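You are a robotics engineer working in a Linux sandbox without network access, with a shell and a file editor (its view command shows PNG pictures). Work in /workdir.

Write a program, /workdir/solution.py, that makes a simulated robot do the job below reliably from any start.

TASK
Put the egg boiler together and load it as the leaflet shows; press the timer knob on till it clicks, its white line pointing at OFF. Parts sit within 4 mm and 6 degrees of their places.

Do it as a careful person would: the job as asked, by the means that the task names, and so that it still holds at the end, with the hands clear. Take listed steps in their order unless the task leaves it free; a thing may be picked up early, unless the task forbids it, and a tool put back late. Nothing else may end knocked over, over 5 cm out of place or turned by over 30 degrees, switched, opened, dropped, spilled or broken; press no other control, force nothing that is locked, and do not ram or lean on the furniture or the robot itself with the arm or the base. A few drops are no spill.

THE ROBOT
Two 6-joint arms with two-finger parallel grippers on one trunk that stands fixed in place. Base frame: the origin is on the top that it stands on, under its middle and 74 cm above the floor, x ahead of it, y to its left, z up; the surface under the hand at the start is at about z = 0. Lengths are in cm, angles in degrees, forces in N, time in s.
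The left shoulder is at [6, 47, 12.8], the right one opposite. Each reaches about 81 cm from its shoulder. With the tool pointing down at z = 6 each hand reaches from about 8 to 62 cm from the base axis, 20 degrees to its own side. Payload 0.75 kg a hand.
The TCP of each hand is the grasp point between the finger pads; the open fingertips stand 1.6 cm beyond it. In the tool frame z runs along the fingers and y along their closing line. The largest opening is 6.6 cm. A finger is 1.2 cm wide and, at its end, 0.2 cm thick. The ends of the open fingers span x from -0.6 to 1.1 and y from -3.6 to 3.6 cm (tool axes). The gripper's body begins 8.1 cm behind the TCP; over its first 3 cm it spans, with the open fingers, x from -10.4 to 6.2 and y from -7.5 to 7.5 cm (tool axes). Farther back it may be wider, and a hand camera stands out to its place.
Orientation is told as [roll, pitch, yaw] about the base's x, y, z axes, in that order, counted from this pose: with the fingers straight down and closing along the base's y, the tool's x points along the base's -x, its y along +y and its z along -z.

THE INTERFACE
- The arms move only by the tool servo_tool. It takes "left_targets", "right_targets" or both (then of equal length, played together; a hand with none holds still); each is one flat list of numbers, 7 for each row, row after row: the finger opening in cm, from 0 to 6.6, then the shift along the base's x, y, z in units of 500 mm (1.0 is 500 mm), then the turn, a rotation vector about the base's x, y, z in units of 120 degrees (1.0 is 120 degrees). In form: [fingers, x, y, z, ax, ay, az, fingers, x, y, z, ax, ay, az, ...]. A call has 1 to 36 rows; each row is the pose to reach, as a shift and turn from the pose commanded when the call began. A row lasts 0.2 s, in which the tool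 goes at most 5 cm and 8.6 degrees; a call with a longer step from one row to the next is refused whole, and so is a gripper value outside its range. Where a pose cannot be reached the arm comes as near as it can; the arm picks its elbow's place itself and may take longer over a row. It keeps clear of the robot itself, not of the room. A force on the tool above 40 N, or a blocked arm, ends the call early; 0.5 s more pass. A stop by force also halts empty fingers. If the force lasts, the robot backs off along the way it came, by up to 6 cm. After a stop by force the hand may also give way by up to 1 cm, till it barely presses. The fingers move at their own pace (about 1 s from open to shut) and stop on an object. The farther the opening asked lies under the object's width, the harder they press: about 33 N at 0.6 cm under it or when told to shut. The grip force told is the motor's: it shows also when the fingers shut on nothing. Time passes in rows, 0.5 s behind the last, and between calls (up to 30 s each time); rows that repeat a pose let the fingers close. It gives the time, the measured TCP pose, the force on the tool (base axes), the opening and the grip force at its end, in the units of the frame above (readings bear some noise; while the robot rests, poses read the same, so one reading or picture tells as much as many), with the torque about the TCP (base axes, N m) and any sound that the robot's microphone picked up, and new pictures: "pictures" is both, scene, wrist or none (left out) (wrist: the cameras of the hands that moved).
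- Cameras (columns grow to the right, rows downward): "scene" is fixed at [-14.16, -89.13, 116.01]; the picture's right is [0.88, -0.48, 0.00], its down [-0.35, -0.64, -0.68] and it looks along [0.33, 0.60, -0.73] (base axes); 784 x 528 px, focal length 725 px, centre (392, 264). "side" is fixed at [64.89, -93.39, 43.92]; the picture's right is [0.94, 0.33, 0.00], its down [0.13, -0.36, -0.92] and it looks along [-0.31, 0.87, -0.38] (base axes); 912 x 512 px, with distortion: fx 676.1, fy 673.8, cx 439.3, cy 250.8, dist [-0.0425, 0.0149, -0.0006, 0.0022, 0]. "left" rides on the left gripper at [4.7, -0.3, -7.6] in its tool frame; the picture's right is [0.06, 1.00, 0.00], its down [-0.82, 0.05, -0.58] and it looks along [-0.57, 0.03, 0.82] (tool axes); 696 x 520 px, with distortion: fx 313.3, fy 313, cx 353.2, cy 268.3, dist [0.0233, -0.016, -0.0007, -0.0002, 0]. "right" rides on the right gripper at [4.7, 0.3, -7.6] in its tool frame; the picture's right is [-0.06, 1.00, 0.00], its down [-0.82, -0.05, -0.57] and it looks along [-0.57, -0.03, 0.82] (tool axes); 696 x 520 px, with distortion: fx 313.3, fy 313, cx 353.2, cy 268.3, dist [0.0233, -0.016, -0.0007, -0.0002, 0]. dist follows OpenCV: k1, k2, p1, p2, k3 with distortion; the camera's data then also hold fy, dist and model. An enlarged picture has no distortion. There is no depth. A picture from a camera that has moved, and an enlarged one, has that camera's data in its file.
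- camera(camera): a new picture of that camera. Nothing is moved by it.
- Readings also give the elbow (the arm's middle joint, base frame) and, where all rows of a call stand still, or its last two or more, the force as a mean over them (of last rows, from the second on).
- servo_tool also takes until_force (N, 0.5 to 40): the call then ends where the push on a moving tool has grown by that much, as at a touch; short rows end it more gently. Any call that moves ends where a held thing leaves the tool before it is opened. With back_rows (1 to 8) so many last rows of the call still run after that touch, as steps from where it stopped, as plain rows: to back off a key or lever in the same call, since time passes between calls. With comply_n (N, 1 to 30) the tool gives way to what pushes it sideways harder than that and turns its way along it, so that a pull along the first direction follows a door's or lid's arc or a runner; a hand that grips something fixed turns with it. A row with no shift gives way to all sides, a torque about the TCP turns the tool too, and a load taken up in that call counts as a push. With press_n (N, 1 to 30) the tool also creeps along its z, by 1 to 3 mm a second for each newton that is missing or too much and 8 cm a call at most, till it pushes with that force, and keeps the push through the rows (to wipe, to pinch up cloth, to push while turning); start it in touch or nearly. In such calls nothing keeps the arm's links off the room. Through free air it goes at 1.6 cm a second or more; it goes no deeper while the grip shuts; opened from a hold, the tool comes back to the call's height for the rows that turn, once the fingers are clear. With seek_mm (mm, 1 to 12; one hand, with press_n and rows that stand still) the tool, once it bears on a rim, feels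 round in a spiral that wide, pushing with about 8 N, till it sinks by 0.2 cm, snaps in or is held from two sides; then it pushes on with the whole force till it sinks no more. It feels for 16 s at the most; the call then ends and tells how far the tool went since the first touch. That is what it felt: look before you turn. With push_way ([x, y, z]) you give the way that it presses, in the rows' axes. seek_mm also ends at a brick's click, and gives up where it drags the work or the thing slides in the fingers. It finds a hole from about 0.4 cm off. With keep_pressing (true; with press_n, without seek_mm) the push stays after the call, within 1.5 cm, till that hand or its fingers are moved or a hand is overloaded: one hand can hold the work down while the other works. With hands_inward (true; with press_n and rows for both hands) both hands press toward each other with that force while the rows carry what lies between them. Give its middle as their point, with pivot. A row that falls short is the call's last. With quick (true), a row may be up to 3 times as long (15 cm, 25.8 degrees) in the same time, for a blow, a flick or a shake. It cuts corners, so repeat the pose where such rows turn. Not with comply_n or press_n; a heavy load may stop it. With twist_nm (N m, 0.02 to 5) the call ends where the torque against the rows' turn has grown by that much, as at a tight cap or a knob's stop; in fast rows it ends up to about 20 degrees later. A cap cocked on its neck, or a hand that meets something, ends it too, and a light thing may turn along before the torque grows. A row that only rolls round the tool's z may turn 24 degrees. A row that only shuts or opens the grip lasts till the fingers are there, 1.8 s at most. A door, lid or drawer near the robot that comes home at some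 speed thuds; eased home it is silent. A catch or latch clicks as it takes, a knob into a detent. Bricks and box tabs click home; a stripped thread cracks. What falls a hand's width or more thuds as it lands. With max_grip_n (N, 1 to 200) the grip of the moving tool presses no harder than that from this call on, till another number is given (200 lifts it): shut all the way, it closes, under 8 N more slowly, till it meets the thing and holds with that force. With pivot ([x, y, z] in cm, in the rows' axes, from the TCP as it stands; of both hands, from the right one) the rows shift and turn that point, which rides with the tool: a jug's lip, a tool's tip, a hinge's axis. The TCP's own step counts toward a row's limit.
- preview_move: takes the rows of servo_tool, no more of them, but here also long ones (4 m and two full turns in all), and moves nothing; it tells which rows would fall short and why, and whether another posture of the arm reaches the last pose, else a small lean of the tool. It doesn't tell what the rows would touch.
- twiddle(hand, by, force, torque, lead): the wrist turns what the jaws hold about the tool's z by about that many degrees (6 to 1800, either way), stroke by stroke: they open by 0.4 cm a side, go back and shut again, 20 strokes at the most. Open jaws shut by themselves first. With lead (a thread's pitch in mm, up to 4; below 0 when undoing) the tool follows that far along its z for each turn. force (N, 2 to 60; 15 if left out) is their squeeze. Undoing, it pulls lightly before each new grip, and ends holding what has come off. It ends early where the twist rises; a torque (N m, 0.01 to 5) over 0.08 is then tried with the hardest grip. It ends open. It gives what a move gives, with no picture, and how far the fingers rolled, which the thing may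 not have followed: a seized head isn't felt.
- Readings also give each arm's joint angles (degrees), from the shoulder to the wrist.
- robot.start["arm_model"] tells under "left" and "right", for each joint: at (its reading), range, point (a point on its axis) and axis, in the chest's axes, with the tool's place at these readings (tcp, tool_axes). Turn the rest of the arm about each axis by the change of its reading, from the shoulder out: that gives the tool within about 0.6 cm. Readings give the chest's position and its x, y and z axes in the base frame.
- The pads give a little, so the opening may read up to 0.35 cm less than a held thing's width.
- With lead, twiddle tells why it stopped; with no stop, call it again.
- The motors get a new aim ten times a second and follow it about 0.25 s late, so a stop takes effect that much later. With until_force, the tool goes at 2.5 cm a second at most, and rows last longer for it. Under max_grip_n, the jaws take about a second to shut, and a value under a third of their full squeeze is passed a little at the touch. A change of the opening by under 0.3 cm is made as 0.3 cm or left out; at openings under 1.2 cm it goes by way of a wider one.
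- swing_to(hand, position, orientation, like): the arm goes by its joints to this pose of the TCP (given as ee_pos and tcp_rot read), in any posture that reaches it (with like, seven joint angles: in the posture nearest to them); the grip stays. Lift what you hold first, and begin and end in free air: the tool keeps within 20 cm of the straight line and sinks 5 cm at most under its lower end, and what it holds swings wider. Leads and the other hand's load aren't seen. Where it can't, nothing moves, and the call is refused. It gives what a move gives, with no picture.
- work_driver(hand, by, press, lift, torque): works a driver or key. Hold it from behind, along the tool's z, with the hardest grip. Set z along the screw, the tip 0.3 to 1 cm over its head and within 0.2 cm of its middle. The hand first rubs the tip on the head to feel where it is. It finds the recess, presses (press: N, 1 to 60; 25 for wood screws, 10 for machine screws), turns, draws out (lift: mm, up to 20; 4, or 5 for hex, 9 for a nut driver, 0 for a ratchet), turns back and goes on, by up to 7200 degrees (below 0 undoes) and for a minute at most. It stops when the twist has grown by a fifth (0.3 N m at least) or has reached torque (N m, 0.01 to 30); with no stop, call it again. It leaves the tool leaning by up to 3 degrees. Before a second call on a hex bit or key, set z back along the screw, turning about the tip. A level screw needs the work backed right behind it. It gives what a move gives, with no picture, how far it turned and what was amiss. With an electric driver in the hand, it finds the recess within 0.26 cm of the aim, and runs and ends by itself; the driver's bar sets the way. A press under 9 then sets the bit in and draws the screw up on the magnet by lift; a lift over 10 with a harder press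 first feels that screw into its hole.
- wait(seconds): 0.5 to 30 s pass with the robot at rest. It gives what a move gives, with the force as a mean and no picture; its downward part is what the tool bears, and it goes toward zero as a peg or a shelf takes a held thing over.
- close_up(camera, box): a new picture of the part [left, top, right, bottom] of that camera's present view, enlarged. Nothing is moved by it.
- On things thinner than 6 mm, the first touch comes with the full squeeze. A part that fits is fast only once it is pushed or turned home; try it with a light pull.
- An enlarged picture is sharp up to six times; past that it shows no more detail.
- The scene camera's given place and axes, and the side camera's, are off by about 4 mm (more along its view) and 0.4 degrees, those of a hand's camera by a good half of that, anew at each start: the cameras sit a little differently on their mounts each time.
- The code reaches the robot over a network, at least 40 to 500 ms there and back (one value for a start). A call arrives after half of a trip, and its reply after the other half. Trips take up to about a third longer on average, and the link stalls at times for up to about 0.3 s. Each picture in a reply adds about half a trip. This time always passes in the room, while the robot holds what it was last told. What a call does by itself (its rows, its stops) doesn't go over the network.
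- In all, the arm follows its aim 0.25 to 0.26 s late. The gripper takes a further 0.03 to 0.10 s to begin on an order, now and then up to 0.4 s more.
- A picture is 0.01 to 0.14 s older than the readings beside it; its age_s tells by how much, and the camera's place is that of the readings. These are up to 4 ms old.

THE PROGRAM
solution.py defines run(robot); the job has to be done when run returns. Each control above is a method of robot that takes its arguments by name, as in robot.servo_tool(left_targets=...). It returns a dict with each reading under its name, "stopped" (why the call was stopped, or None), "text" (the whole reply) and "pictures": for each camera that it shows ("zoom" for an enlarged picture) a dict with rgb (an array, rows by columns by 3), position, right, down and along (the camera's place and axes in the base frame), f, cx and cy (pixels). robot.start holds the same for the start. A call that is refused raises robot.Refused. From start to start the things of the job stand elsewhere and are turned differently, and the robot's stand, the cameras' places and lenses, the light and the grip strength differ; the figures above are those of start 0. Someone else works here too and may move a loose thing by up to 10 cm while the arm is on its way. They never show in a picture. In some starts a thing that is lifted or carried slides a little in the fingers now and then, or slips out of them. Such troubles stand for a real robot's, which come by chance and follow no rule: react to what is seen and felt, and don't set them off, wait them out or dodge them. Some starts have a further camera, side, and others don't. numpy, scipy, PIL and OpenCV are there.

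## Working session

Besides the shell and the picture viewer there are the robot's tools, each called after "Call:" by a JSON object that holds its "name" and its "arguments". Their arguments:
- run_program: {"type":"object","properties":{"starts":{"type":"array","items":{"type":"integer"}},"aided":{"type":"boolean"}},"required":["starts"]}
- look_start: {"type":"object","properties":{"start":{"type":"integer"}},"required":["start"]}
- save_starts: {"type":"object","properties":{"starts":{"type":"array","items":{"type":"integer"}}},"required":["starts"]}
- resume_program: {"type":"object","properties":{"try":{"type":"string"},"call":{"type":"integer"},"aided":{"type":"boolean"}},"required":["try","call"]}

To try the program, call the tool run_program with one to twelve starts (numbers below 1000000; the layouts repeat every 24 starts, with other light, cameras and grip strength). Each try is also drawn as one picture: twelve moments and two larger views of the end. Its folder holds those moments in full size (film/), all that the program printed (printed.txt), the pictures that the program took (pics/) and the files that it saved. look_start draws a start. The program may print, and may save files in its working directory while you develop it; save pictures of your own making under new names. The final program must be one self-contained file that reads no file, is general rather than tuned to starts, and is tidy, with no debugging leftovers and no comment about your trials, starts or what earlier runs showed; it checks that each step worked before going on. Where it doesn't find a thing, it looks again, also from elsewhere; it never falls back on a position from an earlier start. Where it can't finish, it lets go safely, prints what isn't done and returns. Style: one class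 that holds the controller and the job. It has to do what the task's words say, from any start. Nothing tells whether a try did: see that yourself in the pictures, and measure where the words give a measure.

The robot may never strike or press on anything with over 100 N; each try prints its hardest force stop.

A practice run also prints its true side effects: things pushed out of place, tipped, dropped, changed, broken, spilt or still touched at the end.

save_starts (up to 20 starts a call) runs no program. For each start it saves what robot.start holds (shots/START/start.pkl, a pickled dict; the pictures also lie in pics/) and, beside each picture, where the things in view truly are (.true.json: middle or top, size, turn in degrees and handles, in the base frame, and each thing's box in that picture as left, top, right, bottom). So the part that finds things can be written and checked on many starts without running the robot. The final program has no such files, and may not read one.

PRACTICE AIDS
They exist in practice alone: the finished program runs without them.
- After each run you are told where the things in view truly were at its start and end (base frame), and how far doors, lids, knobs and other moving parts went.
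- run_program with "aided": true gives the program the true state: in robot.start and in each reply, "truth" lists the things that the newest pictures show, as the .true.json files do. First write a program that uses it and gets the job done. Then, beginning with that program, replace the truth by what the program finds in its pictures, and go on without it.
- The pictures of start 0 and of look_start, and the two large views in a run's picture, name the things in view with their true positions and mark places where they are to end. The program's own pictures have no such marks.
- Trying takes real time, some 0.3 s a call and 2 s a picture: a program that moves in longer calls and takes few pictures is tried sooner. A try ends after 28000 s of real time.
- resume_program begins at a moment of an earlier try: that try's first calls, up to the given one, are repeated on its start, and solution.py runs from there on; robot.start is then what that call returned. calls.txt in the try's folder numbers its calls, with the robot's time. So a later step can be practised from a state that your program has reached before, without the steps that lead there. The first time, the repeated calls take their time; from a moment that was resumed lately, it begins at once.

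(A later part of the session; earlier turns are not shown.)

```bash
cd /workdir; sed -n 1,420p core.py
```

```text
"""Assemble and load the egg boiler as its leaflet shows.

Every part has a model of its shape. Its outline is fitted to the cameras' pictures in one Kalman
filter that also learns the arms' joint offsets and the cameras' mounts. Grasps are chosen by reach
and clearance, and each part is looked at again once it has been let go.
Lengths are in cm and angles in radians unless they are written with DEG.
"""
import heapq
import re
from collections import Counter, namedtuple
from functools import lru_cache, partial

import cv2
import numpy as np
from scipy.spatial import ConvexHull
from scipy.spatial.transform import Rotation

DEG = np.pi / 180
HANDS = ("left", "right")


# ---------------------------------------------------------------- rigid motions (4 x 4, stackable)

def rigid(shift=(0, 0, 0), turn=(0, 0, 0)):
    shift, turn = np.broadcast_arrays(np.asarray(shift, float), np.asarray(turn, float))
    T = np.zeros(shift.shape[:-1] + (4, 4))
    T[..., :3, :3] = Rotation.from_rotvec(turn.reshape(-1, 3).copy()).as_matrix().reshape(T[..., :3, :3].shape)
    T[..., :3, 3], T[..., 3, 3] = shift, 1
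    return T


def about(axis, angle):
    return rigid(turn=np.multiply.outer(angle, np.eye(3)[axis]))


def along(axis, length):
    return rigid(np.multiply.outer(length, np.eye(3)[axis]))


def turn_of(T):
    return Rotation.from_matrix(T[..., :3, :3].reshape(-1, 3, 3)).as_rotvec().reshape(T.shape[:-2] + (3,))


def moved(T, points):
    return points @ T[..., :3, :3].swapaxes(-1, -2) + T[..., None, :3, 3]


def lean_of(T):
    return np.arctan2(norm(T[..., :2, 2]), T[..., 2, 2])


def adjoint(T):
    """Turns a twist (turn, shift) in the frame T into one in T's parent."""
    R = T[:3, :3]
    return np.block([[R, 0 * R], [np.cross(T[:3, 3], R.T).T, R]])


def norm(vectors):
    return np.linalg.norm(vectors, axis=-1)


def unit(vectors):
    return vectors / (norm(vectors)[..., None] + 1e-12)


inv = np.linalg.inv


# ---------------------------------------------------------------- shapes

# Weights on the log of (red, green, blue, the least of them, the most) that rise where a picture
# passes onto a thing of that colour.
COLOURS = {"red": (1, -1, 0, 0, 0), "yellow": (.5, .5, -1, 0, 0), "white": (.3, -.6, .3, 1, -.55),
           "black": (-.4, -.35, -.25, 0, 0), "steel": (-.1, -.5, 1, 0, 0), "haze": (0, 0, 1, 0, 0)}
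WEIGHTS = np.array(list(COLOURS.values()))
WHITE = list(COLOURS).index("white")
CELL = 0.025


def channels(rgb):
    return np.log(np.dstack([rgb, rgb.min(-1), rgb.max(-1)]) + 12)


def band(r0, r1, z0, z1):
    return [(r0, z0), (r1, z0), (r1, z1), (r0, z1)]


def solid(profile, colour=None, at=(0, 0), half=(0, 0), kind="opaque", lowest=-9, key=False):
    """An (r, z) profile swept round a point, or round a rectangle with the half sides `half`.

    It holds a distance table and samples of its edges with the normals of the faces that meet there.
    kind is opaque, clear, hole (cuts the solids before it) or mark (an outline without a body).
    Edges under `lowest` are left out. A key solid is one that shows how its part is turned.
    """
    profile, at, half = np.array(profile, float), np.array(at, float), np.array(half, float)
    count = 96 if profile[:, 0].max() > 3 else 48
    angle = np.arange(count + 1) * 2 * np.pi / count
    facet = np.c_[np.cos(angle), np.sin(angle)]
    out = unit(facet[1:] + facet[:-1])
    core = at + np.sign(out) * half
    rim, rim_out = core, out
    if half.any():
        for side in facet[:-1:count // 4].round():
            across = np.array([-side[1], side[0]])
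            offsets = np.linspace(-1, 1, 30)[:, None] * across * half
            rim, rim_out = np.r_[rim, at + side * half + offsets], np.r_[rim_out, side + 0 * offsets]
    step = np.roll(profile, -1, 0) - profile
    normal = unit(np.c_[step[:, 1], -step[:, 0]])

    def swept(rz, directions, origin=0):
        return np.c_[origin + rz[0] * directions, np.full(len(directions), rz[1])]

    edges = []
    for i, corner in enumerate(profile):
        if corner[0] > 0 and (kind != "hole" or corner[0] == profile[:, 0].min()):
            edges.append((swept(corner, rim_out, rim), swept(normal[i - 1], rim_out), swept(normal[i], rim_out)))
        if normal[i, 0] > 0.05 and kind != "hole":
            pieces = int(norm(step[i]) / 0.25) + 1
            edges += [(swept(corner + (k + 0.5) / pieces * step[i], out, core), swept(normal[i], facet[:-1]),
                       swept(normal[i], facet[1:])) for k in range(pieces)]
    edges = np.concatenate(edges, axis=1)
    low = np.array([-3, profile[:, 1].min() - 3])
    filled = np.zeros(((profile.max(0) + 3 - low) / CELL).astype(int)[::-1], np.uint8)
    for mirror in (1, -1):
        cv2.fillPoly(filled, [((profile * (mirror, 1) - low) / CELL).round().astype(np.int32)], 1)
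    table = CELL * (cv2.distanceTransform(1 - filled, cv2.DIST_L2, 0) - cv2.distanceTransform(filled, cv2.DIST_L2, 0))
    colour = list(COLOURS).index(colour) if colour else -1
    return {"colour": colour, "kind": kind, "key": key, "at": at, "half": half, "low": low, "table": table,
            "bore": profile[:, 0].min(), "edges": edges[:, edges[0, :, 2] > lowest]}


def distance(body, points):
    """From points to a solid, negative inside; a hole has its bore for an inside. True up to 3 cm."""
    r = norm(np.maximum(np.abs(points[..., :2] - body["at"]) - body["half"], 0))
    if body["kind"] == "hole":
        return r - body["bore"]
    rows, columns = body["table"].shape
    return body["table"][np.clip((points[..., 2] - body["low"][1]) / CELL + 0.5, 0, rows - 1).astype(int),
                         np.minimum((r - body["low"][0]) / CELL + 0.5, columns - 1).astype(int)]


def shape(solids, circles, turns=1, **more):
    """A part: its solids, the (radius, height, colour, sign) circles by which it is first spotted,
    and how many of its turns about z look alike (0: all of them)."""
    points = np.concatenate([s["edges"][0] for s in solids])
    hull = points[ConvexHull(points).vertices]
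    hull = hull[np.unique((hull / 0.8).round(), axis=0, return_index=True)[1]]
    middle = (points.min(0) + points.max(0)) / 2
    return {"solids": solids, "circles": circles, "turns": turns, "hull": hull, "middle": middle,
            "radius": norm(points - middle).max(), **more}


def holes(places, bore, colour):
    return [solid(band(bore, bore + 1, 0, .4), colour, place, kind="hole", key=True) for place in places]


def post(top, colour=None):
    return solid([(0, .4), (.5, .4), (.5, top - 1.3), (.8, top - 1.3), (.8, top), (0, top)], colour)


EGG_HOLES = [(3.1, 3.1), (3.1, -3.1), (-3.1, -3.1), (-3.1, 3.1)]
CUP_HOLES = [(0, 4.1), (0, -4.1)]
EGG = [(2.15 * np.sin(a) * (1 + .11 * np.cos(a)), -2.85 * np.cos(a)) for a in np.linspace(0, np.pi, 33)]
# Directions spread evenly over the sphere, among which an egg's axis is sought.
AXES = np.array([(np.sqrt(1 - z * z) * np.cos(2.39996 * i), np.sqrt(1 - z * z) * np.sin(2.39996 * i), z)
                 for i, z in enumerate(np.linspace(-1, 1, 4000))])

# Origins lie under the middle of each part, an egg's at its middle. The base's x points at OFF.
SHAPES = {
    "base": shape([
        solid([(6.67, 6.2), (8.35, 6.2), (8.35, 7), (7.65, 7), (7.65, 7.8), (7.45, 7.8), (7.45, 7), (6.67, 7)], "black"),
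        solid(band(4.78, 5.25, 4, 4.37), "black"),
        solid([(0, 0), (8.28, 0), (8.28, 6.1), (6.9, 6.1), (6.9, 3.95), (0, 3.95)]),
        solid(band(0, 1.8, 0, 3.1), "black", (9.5, 0), (2.15, 1.65), lowest=.2, key=True)],
        [(8.35, 6.6, "black", 1), (6.67, 6.4, "black", -1), (4.78, 3.4, "black", -1)]),
    "knob": shape([solid([(0, 0), (1.4, 0), (1.365, 1.78), (0, 1.78)], "red"),
                   solid(band(0, .02, 1.78, 1.8), "white", (.66, 0), (.67, .11), "mark", key=True)],
                  [(1.4, 1.1, "red", 1)]),
    "dish": shape([solid(band(0, 4.6, 1.56, 1.6), "steel", kind="mark"),
                   solid([(0, 0), (4.6, 0), (4.6, 1.5), (4.5, 1.5), (4.5, .1), (0, .1)])], [(4.6, 1.6, "steel", 1)], 0),
    "egg rack": shape([solid(band(0, 7.27, 0, .4), "red"), *holes(EGG_HOLES, 1.74, "red"), post(5.2, "red")],
                      [(7.2, .3, "red", 1)], 4),
    "egg": shape([solid(EGG, "white")], [(2.3, 2.4, "white", 1)], 0),
    "ring": shape([solid([(7.9, 0), (8.15, 0), (8.15, 6), (7.65, 6), (7.65, 6.8), (7.45, 6.8), (7.45, 6), (6.7, 6),
                          (6.7, 5.7), (7.9, 5.7)], "haze", kind="clear")],
                  [(6.7, 5.8, "haze", -1), (8.15, 5.8, "haze", 1)], 0),
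    "cup rack": shape([solid(band(0, 7.24, 0, .4), "white"), *holes(CUP_HOLES, 2.34, "white"), post(4.6)],
                      [(7.2, .3, "white", 1)], 2),
    "cup": shape([solid(band(0, 2.8, 1.3, 2.8), "yellow"),
                  solid([(0, 0), (1.5, 0), (2.1, .6), (2.1, 1.3), (0, 1.3)], "yellow", lowest=.9)],
                 [(2.8, 2.1, "yellow", 1)], 0),
    "lid": shape([solid([(0, 0), (8.15, 0), (8.15, 2.6), (7, 4.6), (3.8, 6.1), (0, 6.12)], "haze", kind="clear"),
                  solid([(0, 6.12), (.9, 6.12), (.9, 7.15), (1.5, 7.15), (1.5, 8.32), (0, 8.4)], "black")],
                 [(1.5, 7.7, "black", 1), (8.15, 1.5, "haze", 1)], 0),
}
PARTS = ["base", "knob", "dish", "egg rack", "egg 1", "egg 2", "egg 3", "egg 4", "ring", "cup rack",
         "cup 1", "cup 2", "lid"]
PROBES = [(0, 0), (0, 0), (.15, .15), (-.15, -.15), (.15, -.15), (-.15, .15)]  # offsets for a part that catches
BOARD = 0.8
SWELL = 0.5
Setback = RuntimeError  # a step did not work; the job recovers and tries again


def kind_of(name):
    return name.rstrip(" 1234")


def parts_of(kind):
    return [name for name in PARTS if kind_of(name) == kind]


def other_of(hand):
    return HANDS[hand == "left"]


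# The gripper in its tool frame, as convex blocks; the fingers' y counts from their pads.
FINGER = [[(x, y, 1.6) for x in (-.08, .9) for y in (0, .17)]
          + [(-2, .5, -3), (2.4, .5, -3), (-1.9, 2.8, -3), (1.9, 2.8, -3)],
          [(x, y, z) for x, z in ((-2, -3), (2.3, -2.6), (3.1, -3.3), (3.1, -4.6), (-2.6, -4.3), (-2, -7.5), (2, -7.5))
           for y in (.5, 2.9)]]
BODY = [[(x, y, z) for x in xs for y in (-wide, wide) for z in zs] for xs, wide, zs in (
    ((-2.3, 2.3), 7.5, (-7.2, -10.2)), ((2.3, 6.2), 1.2, (-6.6, -8.9)), ((-10.8, -3), 2.8, (-9.2, -14)),
    ((-3.5, 3.2), 3.2, (-10, -22)))]


def gripper_blocks(opening):
    return [(np.array(block) + (0, opening / 2, 0)) * (1, side, 1) for block in FINGER for side in (1, -1)] + [
        np.array(block, float) for block in BODY]


@lru_cache
def gripper_cloud(opening):
    """Points on the gripper's edges; the two fingertips come first."""
    lines = [np.linspace(block[a], block[b], int(norm(block[a] - block[b]) / (.5 if i < 2 else 1.3)) + 2)
             for i, block in enumerate(gripper_blocks(opening))
             for a, b in {tuple(sorted(face[[k, k - 1]])) for face in ConvexHull(block).simplices for k in range(3)}]
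    return np.unique(np.concatenate(lines).round(1), axis=0)


# How each kind is gripped: at (r, z), with the fingertips `reach` beyond that and, given room, `deeper`
# still; the width there, the openings to come and to go with, the squeeze (N), the most that the tool may
# lean (degrees), and the heights over its seat from which the part comes down and at which it enters.
Grip = namedtuple("Grip", "r z reach deeper width come go force lean above enters")
GRIPS = {
    "knob": Grip(0, 1.2, .5, .2, 2.8, 4, 3.5, 200, 45, 3, 1.2),
    "dish": Grip(4.55, 1.35, .35, .5, .1, 2.5, .6, 200, 20, 5, .9),
    "egg rack": Grip(0, 4.55, .5, .7, 1.6, 6.6, 4, 200, 45, 3.5, 1.3),
    "egg": Grip(0, -.3, .8, .6, 4.3, 6.5, 5.4, 14, 55, 4, .9),
    "ring": Grip(7.42, 5.85, .8, .6, 1.45, 4, 2.8, 200, 35, 7, 1.3),
    "cup rack": Grip(0, 3.95, .5, .7, 1.6, 6.6, 4, 200, 50, 3.5, 1.3),
    "cup": Grip(0, 2.15, .4, .3, 5.6, 6.6, 6.6, 12, 45, 3.5, 1.4),
    "lid": Grip(0, 7.75, .5, .6, 3, 6.6, 5, 200, 55, 6, 1.3),
}

# What each kind rests on in the end, and where.
SEATS = {"knob": ("base", [(10.83, 0, 3.02)]), "dish": ("base", [(0, 0, 4)]), "egg rack": ("base", [(0, 0, 7)]),
         "egg": ("egg rack", [(*hole, 2.2) for hole in EGG_HOLES]), "ring": ("base", [(0, 0, 7)]),
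         "cup rack": ("ring", [(0, 0, 6)]), "cup": ("cup rack", [(*hole, -.9) for hole in CUP_HOLES]),
         "lid": ("ring", [(0, 0, 6)])}


class EggBoilerJob:
    """The controller of both arms and the job that they do."""

    def __init__(self, robot):
        self.robot = robot
        model = robot.start["arm_model"]
        self.shoulder = {h: np.add(model[h]["point"][1], robot.start["chest position"]) for h in HANDS}
        joints = np.array([model["left"]["point"][j] for j in (1, 3, 5)] + [model["left"]["tcp"]])
        self.links = norm(np.diff(joints, axis=0))
        self.limits = DEG * np.array([(-170, 170), (-90, 78), (22, 163), (-168, 168), (16, 121), (-168, 168)])
        self.sag, self.play = DEG * np.array([(0, -1.1, -.6, 0, 0, 0), (.3, .7, .4, .12, .12, .3)])
        self.slack = {h: np.zeros(6) for h in HANDS}
        self.opening = {h: 6.6 for h in HANDS}
        self.begun, self.done, self.gaps, self.surveys, self.tried = set(), set(), {}, 0, []
        self.tries, self.clicked, self.hand, self.source = Counter(), False, "left", None
        self.reading = robot.start
        self.joints = {h: self.read_joints(h) for h in HANDS}
        self.lens = {name: robot.start["pictures"][name] for name in HANDS + ("scene",)}

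        # The filter: six errors (turn, shift) for each frame, and for each arm's joint offsets.
        frames = list(HANDS) + [c + " camera" for c in self.lens] + PARTS
        self.slot = {n: slice(6 * i, 6 * i + 6) for i, n in enumerate(frames + [h + " joints" for h in HANDS])}
        self.cov = np.eye(6 * len(self.slot))
        self.offset = {h: np.zeros(6) for h in HANDS}
        self.parent, self.local, self.votes = {}, {}, {}
        for hand in HANDS:
            self.put(hand, rigid(), None, .2 * DEG, .1)
            self.cov[self.slot[hand + " joints"], self.slot[hand + " joints"]] = np.diag(
                (DEG * np.array([2, 1, 1.2, 3.5, 2, 3.5])) ** 2)
        for name, lens in self.lens.items():
            T = rigid(lens["position"])
            T[:3, :3] = np.transpose([lens["right"], lens["down"], lens["along"]])
            self.put(name + " camera", rigid(T[:3, 3], turn_of(T)), name if name in HANDS else None, .4 * DEG, .4)

    # ------------------------------------------------------------ kinematics

    def chain(self, hand, q):
        """The frames of the six joints and of the tool, for angles (heading, upper arm's lean, elbow,
        forearm's roll, wrist's bend, tool's roll)."""
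        upper, fore, tool = self.links
        frames = [rigid(self.shoulder[hand])]
        for i, (axis, length) in enumerate(((2, 0), (1, upper), (1, 0), (2, fore), (1, 0), (2, tool))):
            frames.append(frames[-1] @ about(axis, q[..., i]) @ along(2, length))
        return frames

    def angles(self, hand, T, least=0):
        """Joint angles for tool poses, with the wrist bent forward and the elbow up and bent by `least` or more."""
        upper, fore, tool = self.links
        wrist = T[..., :3, 3] - tool * T[..., :3, 2] - self.shoulder[hand]
        span = norm(wrist)
        heading = np.arctan2(wrist[..., 1], wrist[..., 0])
        elbow = np.arccos(np.clip((span ** 2 - upper ** 2 - fore ** 2) / (2 * upper * fore), -1, np.cos(least)))
        lean = np.arccos(wrist[..., 2] / span) - np.arctan2(fore * np.sin(elbow), upper + fore * np.cos(elbow))
        R = inv(about(2, heading) @ about(1, lean + elbow)) @ T
        return np.stack([heading, lean, elbow, np.arctan2(R[..., 1, 2], R[..., 0, 2]),
                         np.arccos(np.clip(R[..., 2, 2], -1, 1)), np.arctan2(R[..., 2, 1], -R[..., 2, 0])], -1)

    def read_joints(self, hand):
        turn = Rotation.from_euler("xyz", self.reading[hand + "_tcp_rot"], degrees=True).as_rotvec()
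        return self.angles(hand, rigid(self.reading[hand + "_ee_pos"], turn) @ about(1, np.pi))

    def solve(self, hand, T):
        """The joint readings at which the tool truly stands at T. The elbow never straightens, or it might flip."""
        return self.angles(hand, T @ inv(self.local[hand]), 19 * DEG) - self.offset[hand]

    def strain(self, hand, T, roughly=False):
        """How awkward poses are for the arm; infinite where it cannot take them. Those that it needs to
        take only roughly may lie beyond its reach."""
        q = self.solve(hand, T)
        room = np.minimum(q - self.limits[:, 0], self.limits[:, 1] - q)
        cost = np.maximum(1 - room / (DEG * np.array([20, 10, 20, 20, 15, 20])), 0) ** 2 @ (1, 1, 2, 1, 1, 1)
        allowed = (room > 0) | roughly & (np.arange(6) == 2) & (q < np.pi / 2)
        return np.where(allowed.all(-1), cost + .05 * (q[..., [3, 5]] ** 2).sum(-1), np.inf)

    # ------------------------------------------------------------ the filter

    def pose(self, name):
        if name in HANDS:
            return self.chain(name, self.joints[name] + self.offset[name])[-1] @ self.local[name]
        return self.pose(self.parent[name]) @ self.local[name] if self.parent[name] else self.local[name]

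    def twists(self, name):
        """How each of the filter's errors moves that frame."""
        S = self.twists(self.parent[name]) if self.parent[name] else np.zeros((6, len(self.cov)))
        S[:, self.slot[name]] = adjoint(self.pose(name))
        if name in HANDS:
            frames = self.chain(name, self.joints[name] + self.offset[name])
            S[:, self.slot[name + " joints"]] = np.transpose(
                [adjoint(T)[:, axis] for T, axis in zip(frames, (2, 1, 1, 2, 1, 2))])
        return S

    def put(self, name, T, parent, turn, shift, pivot=(0, 0, 0)):
        """Set a frame anew, unsure by `turn` about `pivot` and by `shift`, in its own axes."""
        self.parent[name], self.local[name] = parent, inv(self.pose(parent)) @ T if parent else T
        self.cov[self.slot[name]] = self.cov[:, self.slot[name]] = 0
        self.loosen(name, turn, shift, pivot)

    def loosen(self, name, turn, shift, pivot=(0, 0, 0)):
        spread = adjoint(rigid(pivot)) * np.r_[np.broadcast_to(turn, 3), np.broadcast_to(shift, 3)]
        self.cov[self.slot[name], self.slot[name]] += spread @ spread.T

    def nudge(self, change):
        for name, T in self.local.items():
            self.local[name] = T @ rigid(change[self.slot[name]][3:], change[self.slot[name]][:3])
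        for hand in HANDS:
            self.offset[hand] = self.offset[hand] + change[self.slot[hand + " joints"]]

    def snapshot(self):
        return tuple(part.copy() for part in (self.parent, self.local, self.offset, self.votes, self.cov))

    def restore(self, state):
        self.parent, self.local, self.offset, self.votes, self.cov = (part.copy() for part in state)

    def known(self):
        """The parts whose poses are known, with those of all that they rest on."""
        names = []
        for name in PARTS:
            if name in self.local and self.parent[name] in (None, *HANDS, *names):
                names.append(name)
        return names

    def carried(self, name):
        return name in HANDS or bool(self.parent[name]) and self.carried(self.parent[name])

    def forget(self, name):
        self.local.pop(name, None)
        self.votes.pop(name, None)

    def middle(self, name):
        return moved(self.pose(name), SHAPES[kind_of(name)]["middle"][None])[0]

    # ------------------------------------------------------------ seeing

    def project(self, view, points):
        """Pixels and depths of points in the base frame."""
        seen = moved(inv(self.pose(view["frame"])), points)
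        depth = np.maximum(seen[..., 2], .1)
        return seen[..., :2] / depth[..., None] * view["f"] + (view["cx"] - .5, view["cy"] - .5), depth

    def picture(self, camera, points=None, margin=1.5):
        """A picture enlarged round these points, or of the whole view; None if they lie outside it."""
        size = np.array(self.lens[camera]["rgb"].shape[1::-1])
        low, high = np.zeros(2), size
        if points is not None:
            pixels, depth = self.project({**self.lens[camera], "frame": camera + " camera"}, points)
            pad = margin * self.lens[camera]["f"] / depth.mean()
            low, high = np.maximum(pixels.min(0) - pad, 0), np.minimum(pixels.max(0) + pad, size)
            if (high - low < pad).any():
                return None
            half = size / 2 * max(((high - low) / size).max(), 1 / 5)
            centre = np.clip((low + high) / 2, half, size - half)
            low, high = centre - half, centre + half
        reply = self.robot.close_up(camera=camera, box=[int(round(c)) for c in (*low, *high)])
        self.listen(reply)
        shot = reply["pictures"]["zoom"]
        return {"frame": camera + " camera", "f": shot["f"], "cx": shot["cx"], "cy": shot["cy"], "size": size,
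                "image": cv2.GaussianBlur(shot["rgb"].astype(np.float32), (0, 0), 1)}

    @staticmethod
```

```bash
cd /workdir; sed -n 420,760p core.py
```

```text
    @staticmethod
    def sample(image, pixels):
        pixels = pixels.astype(np.float32)
        return cv2.remap(image, pixels[..., 0], pixels[..., 1], cv2.INTER_LINEAR, borderMode=cv2.BORDER_REPLICATE)

    def in_view(self, view, points):
        """Which points lie in the picture and behind neither gripper."""
        pixels, depth = self.project(view, points)
        free = (pixels > 4).all(-1) & (pixels < view["size"] - 5).all(-1) & (depth > 1)
        for hand in HANDS:
            to_tool = inv(self.pose(hand))
            eye, ends = (to_tool @ self.pose(view["frame"]))[:3, 3], moved(to_tool, points[free])
            blocks = gripper_blocks(self.reading[hand + "_gripper_width"])
            hidden = np.zeros(len(ends), bool)
            for block in blocks[:4] if view["frame"].startswith(hand) else blocks:
                planes = ConvexHull(block).equations
                gap, rate = .15 - planes[:, 3] - planes[:, :3] @ eye, (ends - eye) @ planes[:, :3].T + 1e-9
                hidden |= (np.where(rate < 0, gap / rate, 0).max(1, initial=0)
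                           < np.where(rate > 0, gap / rate, 1).min(1, initial=1))
            free[free] = ~hidden
        return free

    def outline(self, view, name, T, spacing=5, others=True):
        """The part's outline as it would show at T: its points, their normals and (key flag, colour, 0)."""
        eye = (inv(T) @ self.pose(view["frame"]))[:3, 3]
        found = []
        for body in SHAPES[kind_of(name)]["solids"]:
            if body["colour"] >= 0:
                points, one, two = body["edges"]
                a, b = ((eye - points) * one).sum(1), ((eye - points) * two).sum(1)
                keep = np.nonzero(a * b < 0)[0]
                cells = self.project(view, moved(T, points[keep]))[0] // spacing
                keep = keep[np.unique(cells @ (1e5, 1), return_index=True)[1]]
                normals = unit(np.abs(b[keep, None]) * one[keep] + np.abs(a[keep, None]) * two[keep])
                found.append(np.stack([points[keep], normals, 0 * normals + (body["key"], body["colour"], 0)]))
        edge = np.concatenate(found, axis=1)
        edge = edge[:, self.in_view(view, moved(T, edge[0]))]
        # Drop what a solid hides, a clear one from close by, and what has its own colour for a background.
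        start = moved(T, edge[0] + .1 * edge[1])
        ray = unit(self.pose(view["frame"])[:3, 3] - start)
        keep = np.ones(len(start), bool)
        for other in [name] + [n for n in self.known() if others and n != name]:
            model, to_part = SHAPES[kind_of(other)], inv(T if other == name else self.pose(other))
            origin, way = moved(to_part, start), ray @ to_part[:3, :3].T
            nearest = ((model["middle"] - origin) * way).sum(1)
            near = np.nonzero(keep & (norm(origin + nearest[:, None] * way - model["middle"]) < model["radius"]))[0]
            steps = nearest[near, None] + np.arange(model["radius"], -model["radius"], -.03 * spacing)
            trace = origin[near, None] + steps[..., None] * way[near, None]
            hit = np.zeros(steps.shape, int)
            for body in model["solids"]:
                if body["kind"] != "mark":
                    inside, alike = distance(body, trace) < 0, edge[2, near, 1:2] == body["colour"]
                    if body["kind"] == "clear" and other != name:
                        alike = edge[2, near, 1:2] == WHITE
                        inside &= (np.abs(steps) < 1.5) & (alike | (steps > 0))
                    hit = np.where(inside, (1 + alike) * (body["kind"] != "hole"), hit)
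            first = np.arange(len(near)), (hit > 0).argmax(1)
            keep[near] = (hit[first] == 0) | (hit[first] == 1) & (steps[first] < .3)
        return edge[:, keep]

    def trace(self, view, T, edge):
        """An outline in the picture: pixels, outward directions, and how a twist moves it outward."""
        points, camera = moved(T, edge[0]), self.pose(view["frame"])
        pixels, depth = self.project(view, points)
        out = unit(edge[1] @ T[:3, :3].T @ camera[:3, :2])
        slope = np.c_[out * view["f"], -(out * (pixels - (view["cx"], view["cy"]))).sum(1)] / depth[:, None]
        slope = slope @ camera[:3, :3].T
        return pixels, out, np.c_[np.cross(points, slope), slope]

    def best_shift(self, view, pixels, out, edge, window):
        """The shift of an outline within the window that best parts its colours, and its score."""
        step = max(1.5, window / 12)
        grid = np.mgrid[-window:window + .1:step, -window:window + .1:step].reshape(2, -1, 1).transpose(1, 2, 0)
        inner, outer = (channels(self.sample(view["image"], pixels + grid + side * (step + 1) * out)) for side in (-1, 1))
        score = np.clip(((inner - outer) * WEIGHTS[edge[2, :, 1].astype(int)]).sum(2), -.1, .25).mean(1) / .25
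        best = (score - .03 * norm(grid[:, 0]) / window).argmax()
        return grid[best, 0], score[best]

    def edges(self, view, pixels, out, edge, reach, shaded=False):
        """The likeliest edge across each outline point, and its strength from 0 to 1. In the hand's
        shade, white may be darker than its background."""
        steps = np.arange(-reach - 2, reach + 2.1, .5)
        line = pixels[:, None] + steps[:, None] * out[:, None]
        rgb = sum(self.sample(view["image"], line + side * out[:, None, ::-1] * (1, -1)) for side in (-2, 0, 2)) / 3
        feature = (channels(rgb) * WEIGHTS[edge[2, :, 1:2].astype(int)]).sum(2)
        drop, change, steps = (feature[:, :-4] - feature[:, 4:]) / 2, norm(rgb[:, :-4] - rgb[:, 4:]), steps[2:-2]
        if shaded:
            drop = np.maximum(drop, (edge[2, :, 1:2] == WHITE) * .4 * change / (norm(rgb[:, 2:-2]) + 20))
        before, here, after = change[:, :-2], change[:, 1:-1], change[:, 2:]
        drop = np.where((here > before) & (here >= after), np.maximum(drop[:, 1:-1] - .006, 0), 0)
        best = (drop / (drop + .08) * np.exp(-(steps[1:-1] / reach) ** 2)).argmax(1)
        at = np.arange(len(pixels)), best
        fine = np.clip((before[at] - after[at]) / np.minimum(before[at] - 2 * here[at] + after[at], -1e-6), -1, 1)
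        return pixels + (steps[best + 1] + fine / 4)[:, None] * out, drop[at] / (drop[at] + .015)

    def fit(self, view, name, keys=True, fixed=None):
        """Update the filter from the part's outline, with or without its key solids, or from a fixed one.
        Gives the share of it that the picture bears out, or None if too little of it is in view."""
        def outline():
            whole = self.outline(view, name, self.pose(name)) if fixed is None else fixed
            return whole[:, whole[2, :, 0] <= keys]

        edge, change = outline(), np.zeros(len(self.cov))
        if edge.shape[1] < 12:
            return None
        prior = inv(self.cov)
        S = self.twists(name) - self.twists(view["frame"])
        pixels, out, slope = self.trace(view, self.pose(name), edge)
        doubt = np.sqrt(np.einsum("ij,jk,ik->i", slope, S @ self.cov @ S.T, slope)).max()
        depth = self.project(view, moved(self.pose(name), edge[0]))[1].mean()
        scale = view["f"] / depth
        shift, _ = self.best_shift(view, pixels, out, edge, min(3 * doubt + 3, 3 * scale))
        noise, swell = np.hypot(.5, .02 * scale), 0
        for turn, reach in enumerate(np.geomspace(np.clip(doubt, 4, max(4, .8 * scale)), 2 + noise, 6)):
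            if turn in (2, 4):
                edge = outline()
                if edge.shape[1] < 12:
                    return 0
            pixels, out, _ = self.trace(view, self.pose(name), edge)
            target, strength = self.edges(view, pixels + shift * (turn == 0), out, edge, reach, depth < 20)
            S = self.twists(name) - self.twists(view["frame"])
            miss = ((pixels + shift * (turn == 0) - target) * out).sum(1) - swell
            for _ in range(3):
                weight = strength / (1 + (miss / max(noise, reach / 3)) ** 2) ** 2 * min(1, 40 / len(miss)) / noise ** 2
                pixels, _, slope = self.trace(view, self.pose(name), edge)
                miss = ((pixels - target) * out).sum(1)
                # Blur swells or shrinks a whole outline by part of a pixel; that is estimated along.
                share = weight / (weight.sum() + 1 / SWELL ** 2)
                weighed = (slope - share @ slope).T * weight
                information = prior + S.T @ (weighed @ slope) @ S
                step = np.linalg.solve(information, -prior @ change - S.T @ (weighed @ miss))
                self.nudge(step)
                change += step
                miss += slope @ (S @ step)
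                swell = share @ miss
                miss -= swell
        self.cov = inv(information)
        self.cov = (self.cov + self.cov.T) / 2
        borne, key = strength / (1 + (miss / (2 * noise)) ** 4), edge[2, :, 0] > 0
        if name in self.votes:
            self.vote(view, name, target, out, weight)
        support = min(borne.mean(), borne[key].mean() + .15) if key.sum() > 8 else borne.mean()
        return support - max(change @ prior @ change - 25, 0) / 100

    def vote(self, view, name, pixels, out, weight):
        """Add up how badly each axis explains an egg's outline. One view leaves two axes open, which
        mirror each other; the sum over several views tells them apart."""
        rays = (pixels - (view["cx"] - .5, view["cy"] - .5)) / view["f"]
        normals = unit(np.c_[out, -(out * rays).sum(1)]) @ self.pose(view["frame"])[:3, :3].T
        cosines = np.linspace(-1, 1, 101)
        extent = (np.c_[np.sqrt(1 - cosines ** 2), cosines] @ np.transpose(EGG)).max(1)
        gaps = np.interp(AXES @ normals.T, cosines, extent)
        gaps -= gaps @ (np.linalg.pinv(normals * np.sqrt(weight)[:, None]) * np.sqrt(weight)).T @ normals.T
        pixel = norm(self.middle(name) - self.pose(view["frame"])[:3, 3]) / view["f"]
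        cost = np.log(1 + gaps ** 2 / (.02 ** 2 + pixel ** 2 / 4)) @ weight * 20 / (weight.sum() + 1e-9)
        self.votes[name] = self.votes[name] + cost

    def favoured(self, name):
        """Poses of an egg where it is, with its axes in the order of the votes."""
        x, y, z = AXES[np.argsort(self.votes[name])[:150]].T
        return rigid(self.pose(name)[:3, 3]) @ about(2, np.arctan2(y, x)) @ about(1, np.arccos(z))

    def point(self, name, T):
        self.put(name, T, self.parent[name], (.08, .08, .01), .7)

    def match(self, view, name, keys=True):
        """Fit the part. An egg is then turned to the axis that its views favour, if that is another."""
        support, votes = self.fit(view, name, keys), self.votes.get(name)
        if support and name in self.votes and votes[AXES @ self.pose(name)[:3, 2] > .98].min() > votes.min() + 1:
            self.point(name, self.favoured(name)[0])
            support, self.votes[name] = self.fit(view, name), votes
        return support

    def unsettle(self, name, shift):
        """Allow for a part's having moved by about `shift`. What stands on the table or has been seen
        to sit right keeps its height, and but for an egg it stays flat."""
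        model, egg = SHAPES[kind_of(name)], kind_of(name) == "egg"
        free = self.parent[name] in HANDS or (not self.parent[name] if egg else name in self.begun - self.done)
        self.loosen(name, np.array([free or egg, free or egg, model["turns"] > 0]) * shift / model["radius"],
                    np.array([1, 1, free or .1 * egg]) * shift, model["middle"])

    def track(self, view, name):
        """Fit a known part: True if it is there or close by, False if not, None if the view cannot tell."""
        before = self.snapshot()
        for shift in (0, .7):
            if shift and name in self.votes:
                self.point(name, self.likeliest(view, name, self.favoured(name)[:150:4], .6)[0])
            self.unsettle(name, shift)
            support = self.match(view, name)
            if support and support > self.enough(name) + .25 * shift - .07:
                return True
            self.restore(before)
            if support is None:
                return None
        return False

    @staticmethod
    def enough(name):
        return {"ring": .3, "lid": .3, "base": .4, "egg": .5}.get(kind_of(name), .5)

    def hull(self, *names):
        return np.concatenate([moved(self.pose(name), SHAPES[kind_of(name)]["hull"]) for name in names])

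    def look(self, camera, *names):
        """Take a close picture of these parts and track them; tells of the last one."""
        view = self.picture(camera, self.hull(*names))
        return view and [self.track(view, name) for name in names][-1]

    def discover(self, view, name):
        """Search a whole picture for the part, and make sure of it in a close one."""
        before = self.snapshot()
        if not self.find(view, name):
            return False
        turned = self.pose(name) @ about(2, np.arange(0, 360, 45) * DEG)
        close = self.picture(view["frame"].split()[0], moved(turned, SHAPES[kind_of(name)]["hull"]).reshape(-1, 3))
        spot = np.r_[self.pose(name)[:2, 3], self.level(name) if self.parent[name] else 0]
        self.restore(before)
        return self.find(close, name, [spot])

    def level(self, name):
        """How much higher the part rests on the boiler than on the table; 0 before its turn has come."""
        return self.places(name)[0][2] - self.lies(name)[0, 2, 3] if name in self.begun else 0

    def spots(self, view, name, level):
        """Free places at this level at which the picture shows the part's circles, the best first."""
        cell = .25
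        ground = np.stack(np.meshgrid(np.arange(6, 68, cell), np.arange(-62, 62, cell), [level], indexing="ij"), -1)[:, :, 0]
        score, circles = 0, SHAPES[kind_of(name)]["circles"]
        for radius, height, colour, sign in circles:
            points = ground + (0, 0, height + BOARD)
            feature = channels(self.sample(view["image"], self.project(view, points)[0])) @ COLOURS[colour]
            slope = np.array(np.gradient(cv2.GaussianBlur(feature, (0, 0), 1.2)))
            free = cv2.resize(self.in_view(view, points[::4, ::4].reshape(-1, 3)).astype(float).reshape(
                points[::4, ::4].shape[:2]), feature.shape[::-1]) > .9
            slope *= free / (np.hypot(*slope) + .02)
            cells = int(radius / cell) + 5
            offsets = np.mgrid[-cells:cells + 1, -cells:cells + 1] * cell
            span = np.hypot(*offsets) + 1e-9
            ring = np.exp(-((span - radius) / .35) ** 2)
            kernels = -sign * offsets / span * ring / ring.sum() / len(circles)
            score = score + sum(cv2.filter2D(s, -1, k, borderType=cv2.BORDER_CONSTANT) for s, k in zip(slope, kernels))
        peaks = (score == cv2.dilate(score, np.ones((11, 11)))) & (score > .15)
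        if level:
            peaks &= norm(ground[..., :2] - self.places(name)[0][:2]) < 11
        for other in self.known():
            if self.parent[other] not in HANDS and (kind_of(other) == kind_of(name) or not level):
                peaks &= norm(ground[..., :2] - self.middle(other)[:2]) > .55 * SHAPES[kind_of(other)]["radius"] + 1
        return list(ground[peaks][np.argsort(-score[peaks])][:4])

    def lies(self, name):
        """The ways in which a loose part may rest, as poses over a point of the table."""
        if kind_of(name) == "egg":
            lying = along(2, 2.3) @ about(2, np.arange(0, 360, 20) * DEG) @ about(1, 90 * DEG)
            return np.concatenate([along(2, [3, 4.2]), lying])
        return along(2, [0 if name == "base" else .7])

    def put_loose(self, name, T, level=0):
        """Enter a part that rests at about T, on the table or, higher up, on the boiler."""
        support = SEATS[kind_of(name)][0] if level else None
        if kind_of(name) == "egg":
            self.put(name, T, support, (.2, .2, .01), 1)
            self.votes[name] = (3. * (np.abs(AXES[:, 2] - .65) < .3) + 5 * (AXES[:, 2] < -.35)) * (not level)
        else:
            tilt, height = {"base": (.1, .03), "ring": (4, .4), "lid": (4, .4)}.get(
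                name, (6, .6) if name in self.begun else (.5, .4))
            self.put(name, T, support, (tilt * DEG, tilt * DEG, .15 if SHAPES[kind_of(name)]["turns"] else .01),
                     (2, 2, height))

    def likeliest(self, view, name, poses, slip):
        """These poses of the part, ordered by how well the picture shows it, or else its key solids,
        within `slip` cm of them."""
        scores, keyed = np.zeros(len(poses)), SHAPES[kind_of(name)]["turns"]
        for i, T in enumerate(poses):
            edge = self.outline(view, name, T, 8, others=False)
            edge = edge[:, edge[2, :, 0] > 0] if keyed else edge
            if edge.shape[1] > 2:
                scale = view["f"] / self.project(view, T[None, :3, 3])[1][0]
                pixels, out, _ = self.trace(view, T, edge)
                scores[i] = self.best_shift(view, pixels, out, edge, max(slip * scale, 1.5))[1]
                scores[i] = (scores[i] - .3) * len(pixels) if keyed else scores[i]
        return poses[np.argsort(-scores)]

    def find(self, view, name, spots=None):
        """Search a picture for a part whose place is not known. All over the picture its round body is
        sought; at given spots its turn is found too."""
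        self.forget(name)
        before, best = self.snapshot(), (self.enough(name) + (.1 if kind_of(name) == "egg" else .05), None)
        turns, closely = SHAPES[kind_of(name)]["turns"], spots is not None
        twins = [other for other in self.known() if kind_of(other) == kind_of(name)]
        if not closely:
            spots = [spot for level in {0, self.level(name)} for spot in self.spots(view, name, level)]
        for spot in spots:
            for T in self.likeliest(view, name, rigid(spot) @ self.lies(name), .6)[:2]:
                self.put_loose(name, T, spot[2])
                support = self.match(view, name, keys=False)
                if turns and closely and support:
                    T = self.likeliest(view, name, self.pose(name) @ about(2, np.arange(0, 360 / turns, 3) * DEG), .1)[0]
                    self.restore(before)
                    self.put_loose(name, T, spot[2])
                    support = self.fit(view, name)
                if (support and support > best[0] and self.shown(view, name, closely) > .7
                        and not any(norm(self.middle(name) - self.middle(twin)) < 3 for twin in twins)):
                    best = support, self.snapshot()
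                self.restore(before)
        if best[1]:
            self.restore(best[1])
        return bool(best[1])

    def shown(self, view, name, keys=True):
        """The share of the part's solids, of the key ones or of the others, that lies in the picture's free area."""
        groups = [[body["edges"][0, ::5] for body in SHAPES[kind_of(name)]["solids"] if body["key"] == key]
                  for key in {False, keys}]
        return min(self.in_view(view, moved(self.pose(name), np.concatenate(group))).mean() for group in groups if group)

    def find_fingers(self, hand):
        """Learn from the open fingertips how the camera sits on its hand."""
        eye, pieces = self.local[hand + " camera"][:3, 3], []
        for side in (1, -1):
            corners = np.array([(1.15, .74, .6), (.9, .17, 1.6), (.9, 0, 1.6), (-.08, 0, 1.6), (-.5, .115, .6)])
            corners = (corners + (0, self.reading[hand + "_gripper_width"] / 2, 0)) * (1, side, 1)
            for a, b in zip(corners[[0, 2, 3]], corners[[1, 3, 4]]):
                points = a + np.linspace(.15, .85, 10)[:, None] * (b - a)
                normals = unit(np.cross(b - a, points - eye))
                normals *= np.sign(normals @ (a - corners.mean(0)))[:, None]
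                pieces.append([points, normals, 0 * points + (0, list(COLOURS).index("black"), 0)])
        edge = np.concatenate(pieces, axis=1)
        view, before = self.picture(hand, moved(self.pose(hand), edge[0]), .8), self.snapshot()
        if self.fit(view, hand, fixed=edge) < .6:
            self.restore(before)
            return False
        return True

    # ------------------------------------------------------------ moving

    def listen(self, reply):
        """The knob snaps on, and pops when it comes off again."""
        for sound in re.findall("snap|click|pop", str(reply.get("heard"))):
            self.clicked = sound != "pop"

    def note(self, reply):
        """Take in a reply's readings. What the arm's model misses fades as the arm moves on."""
```

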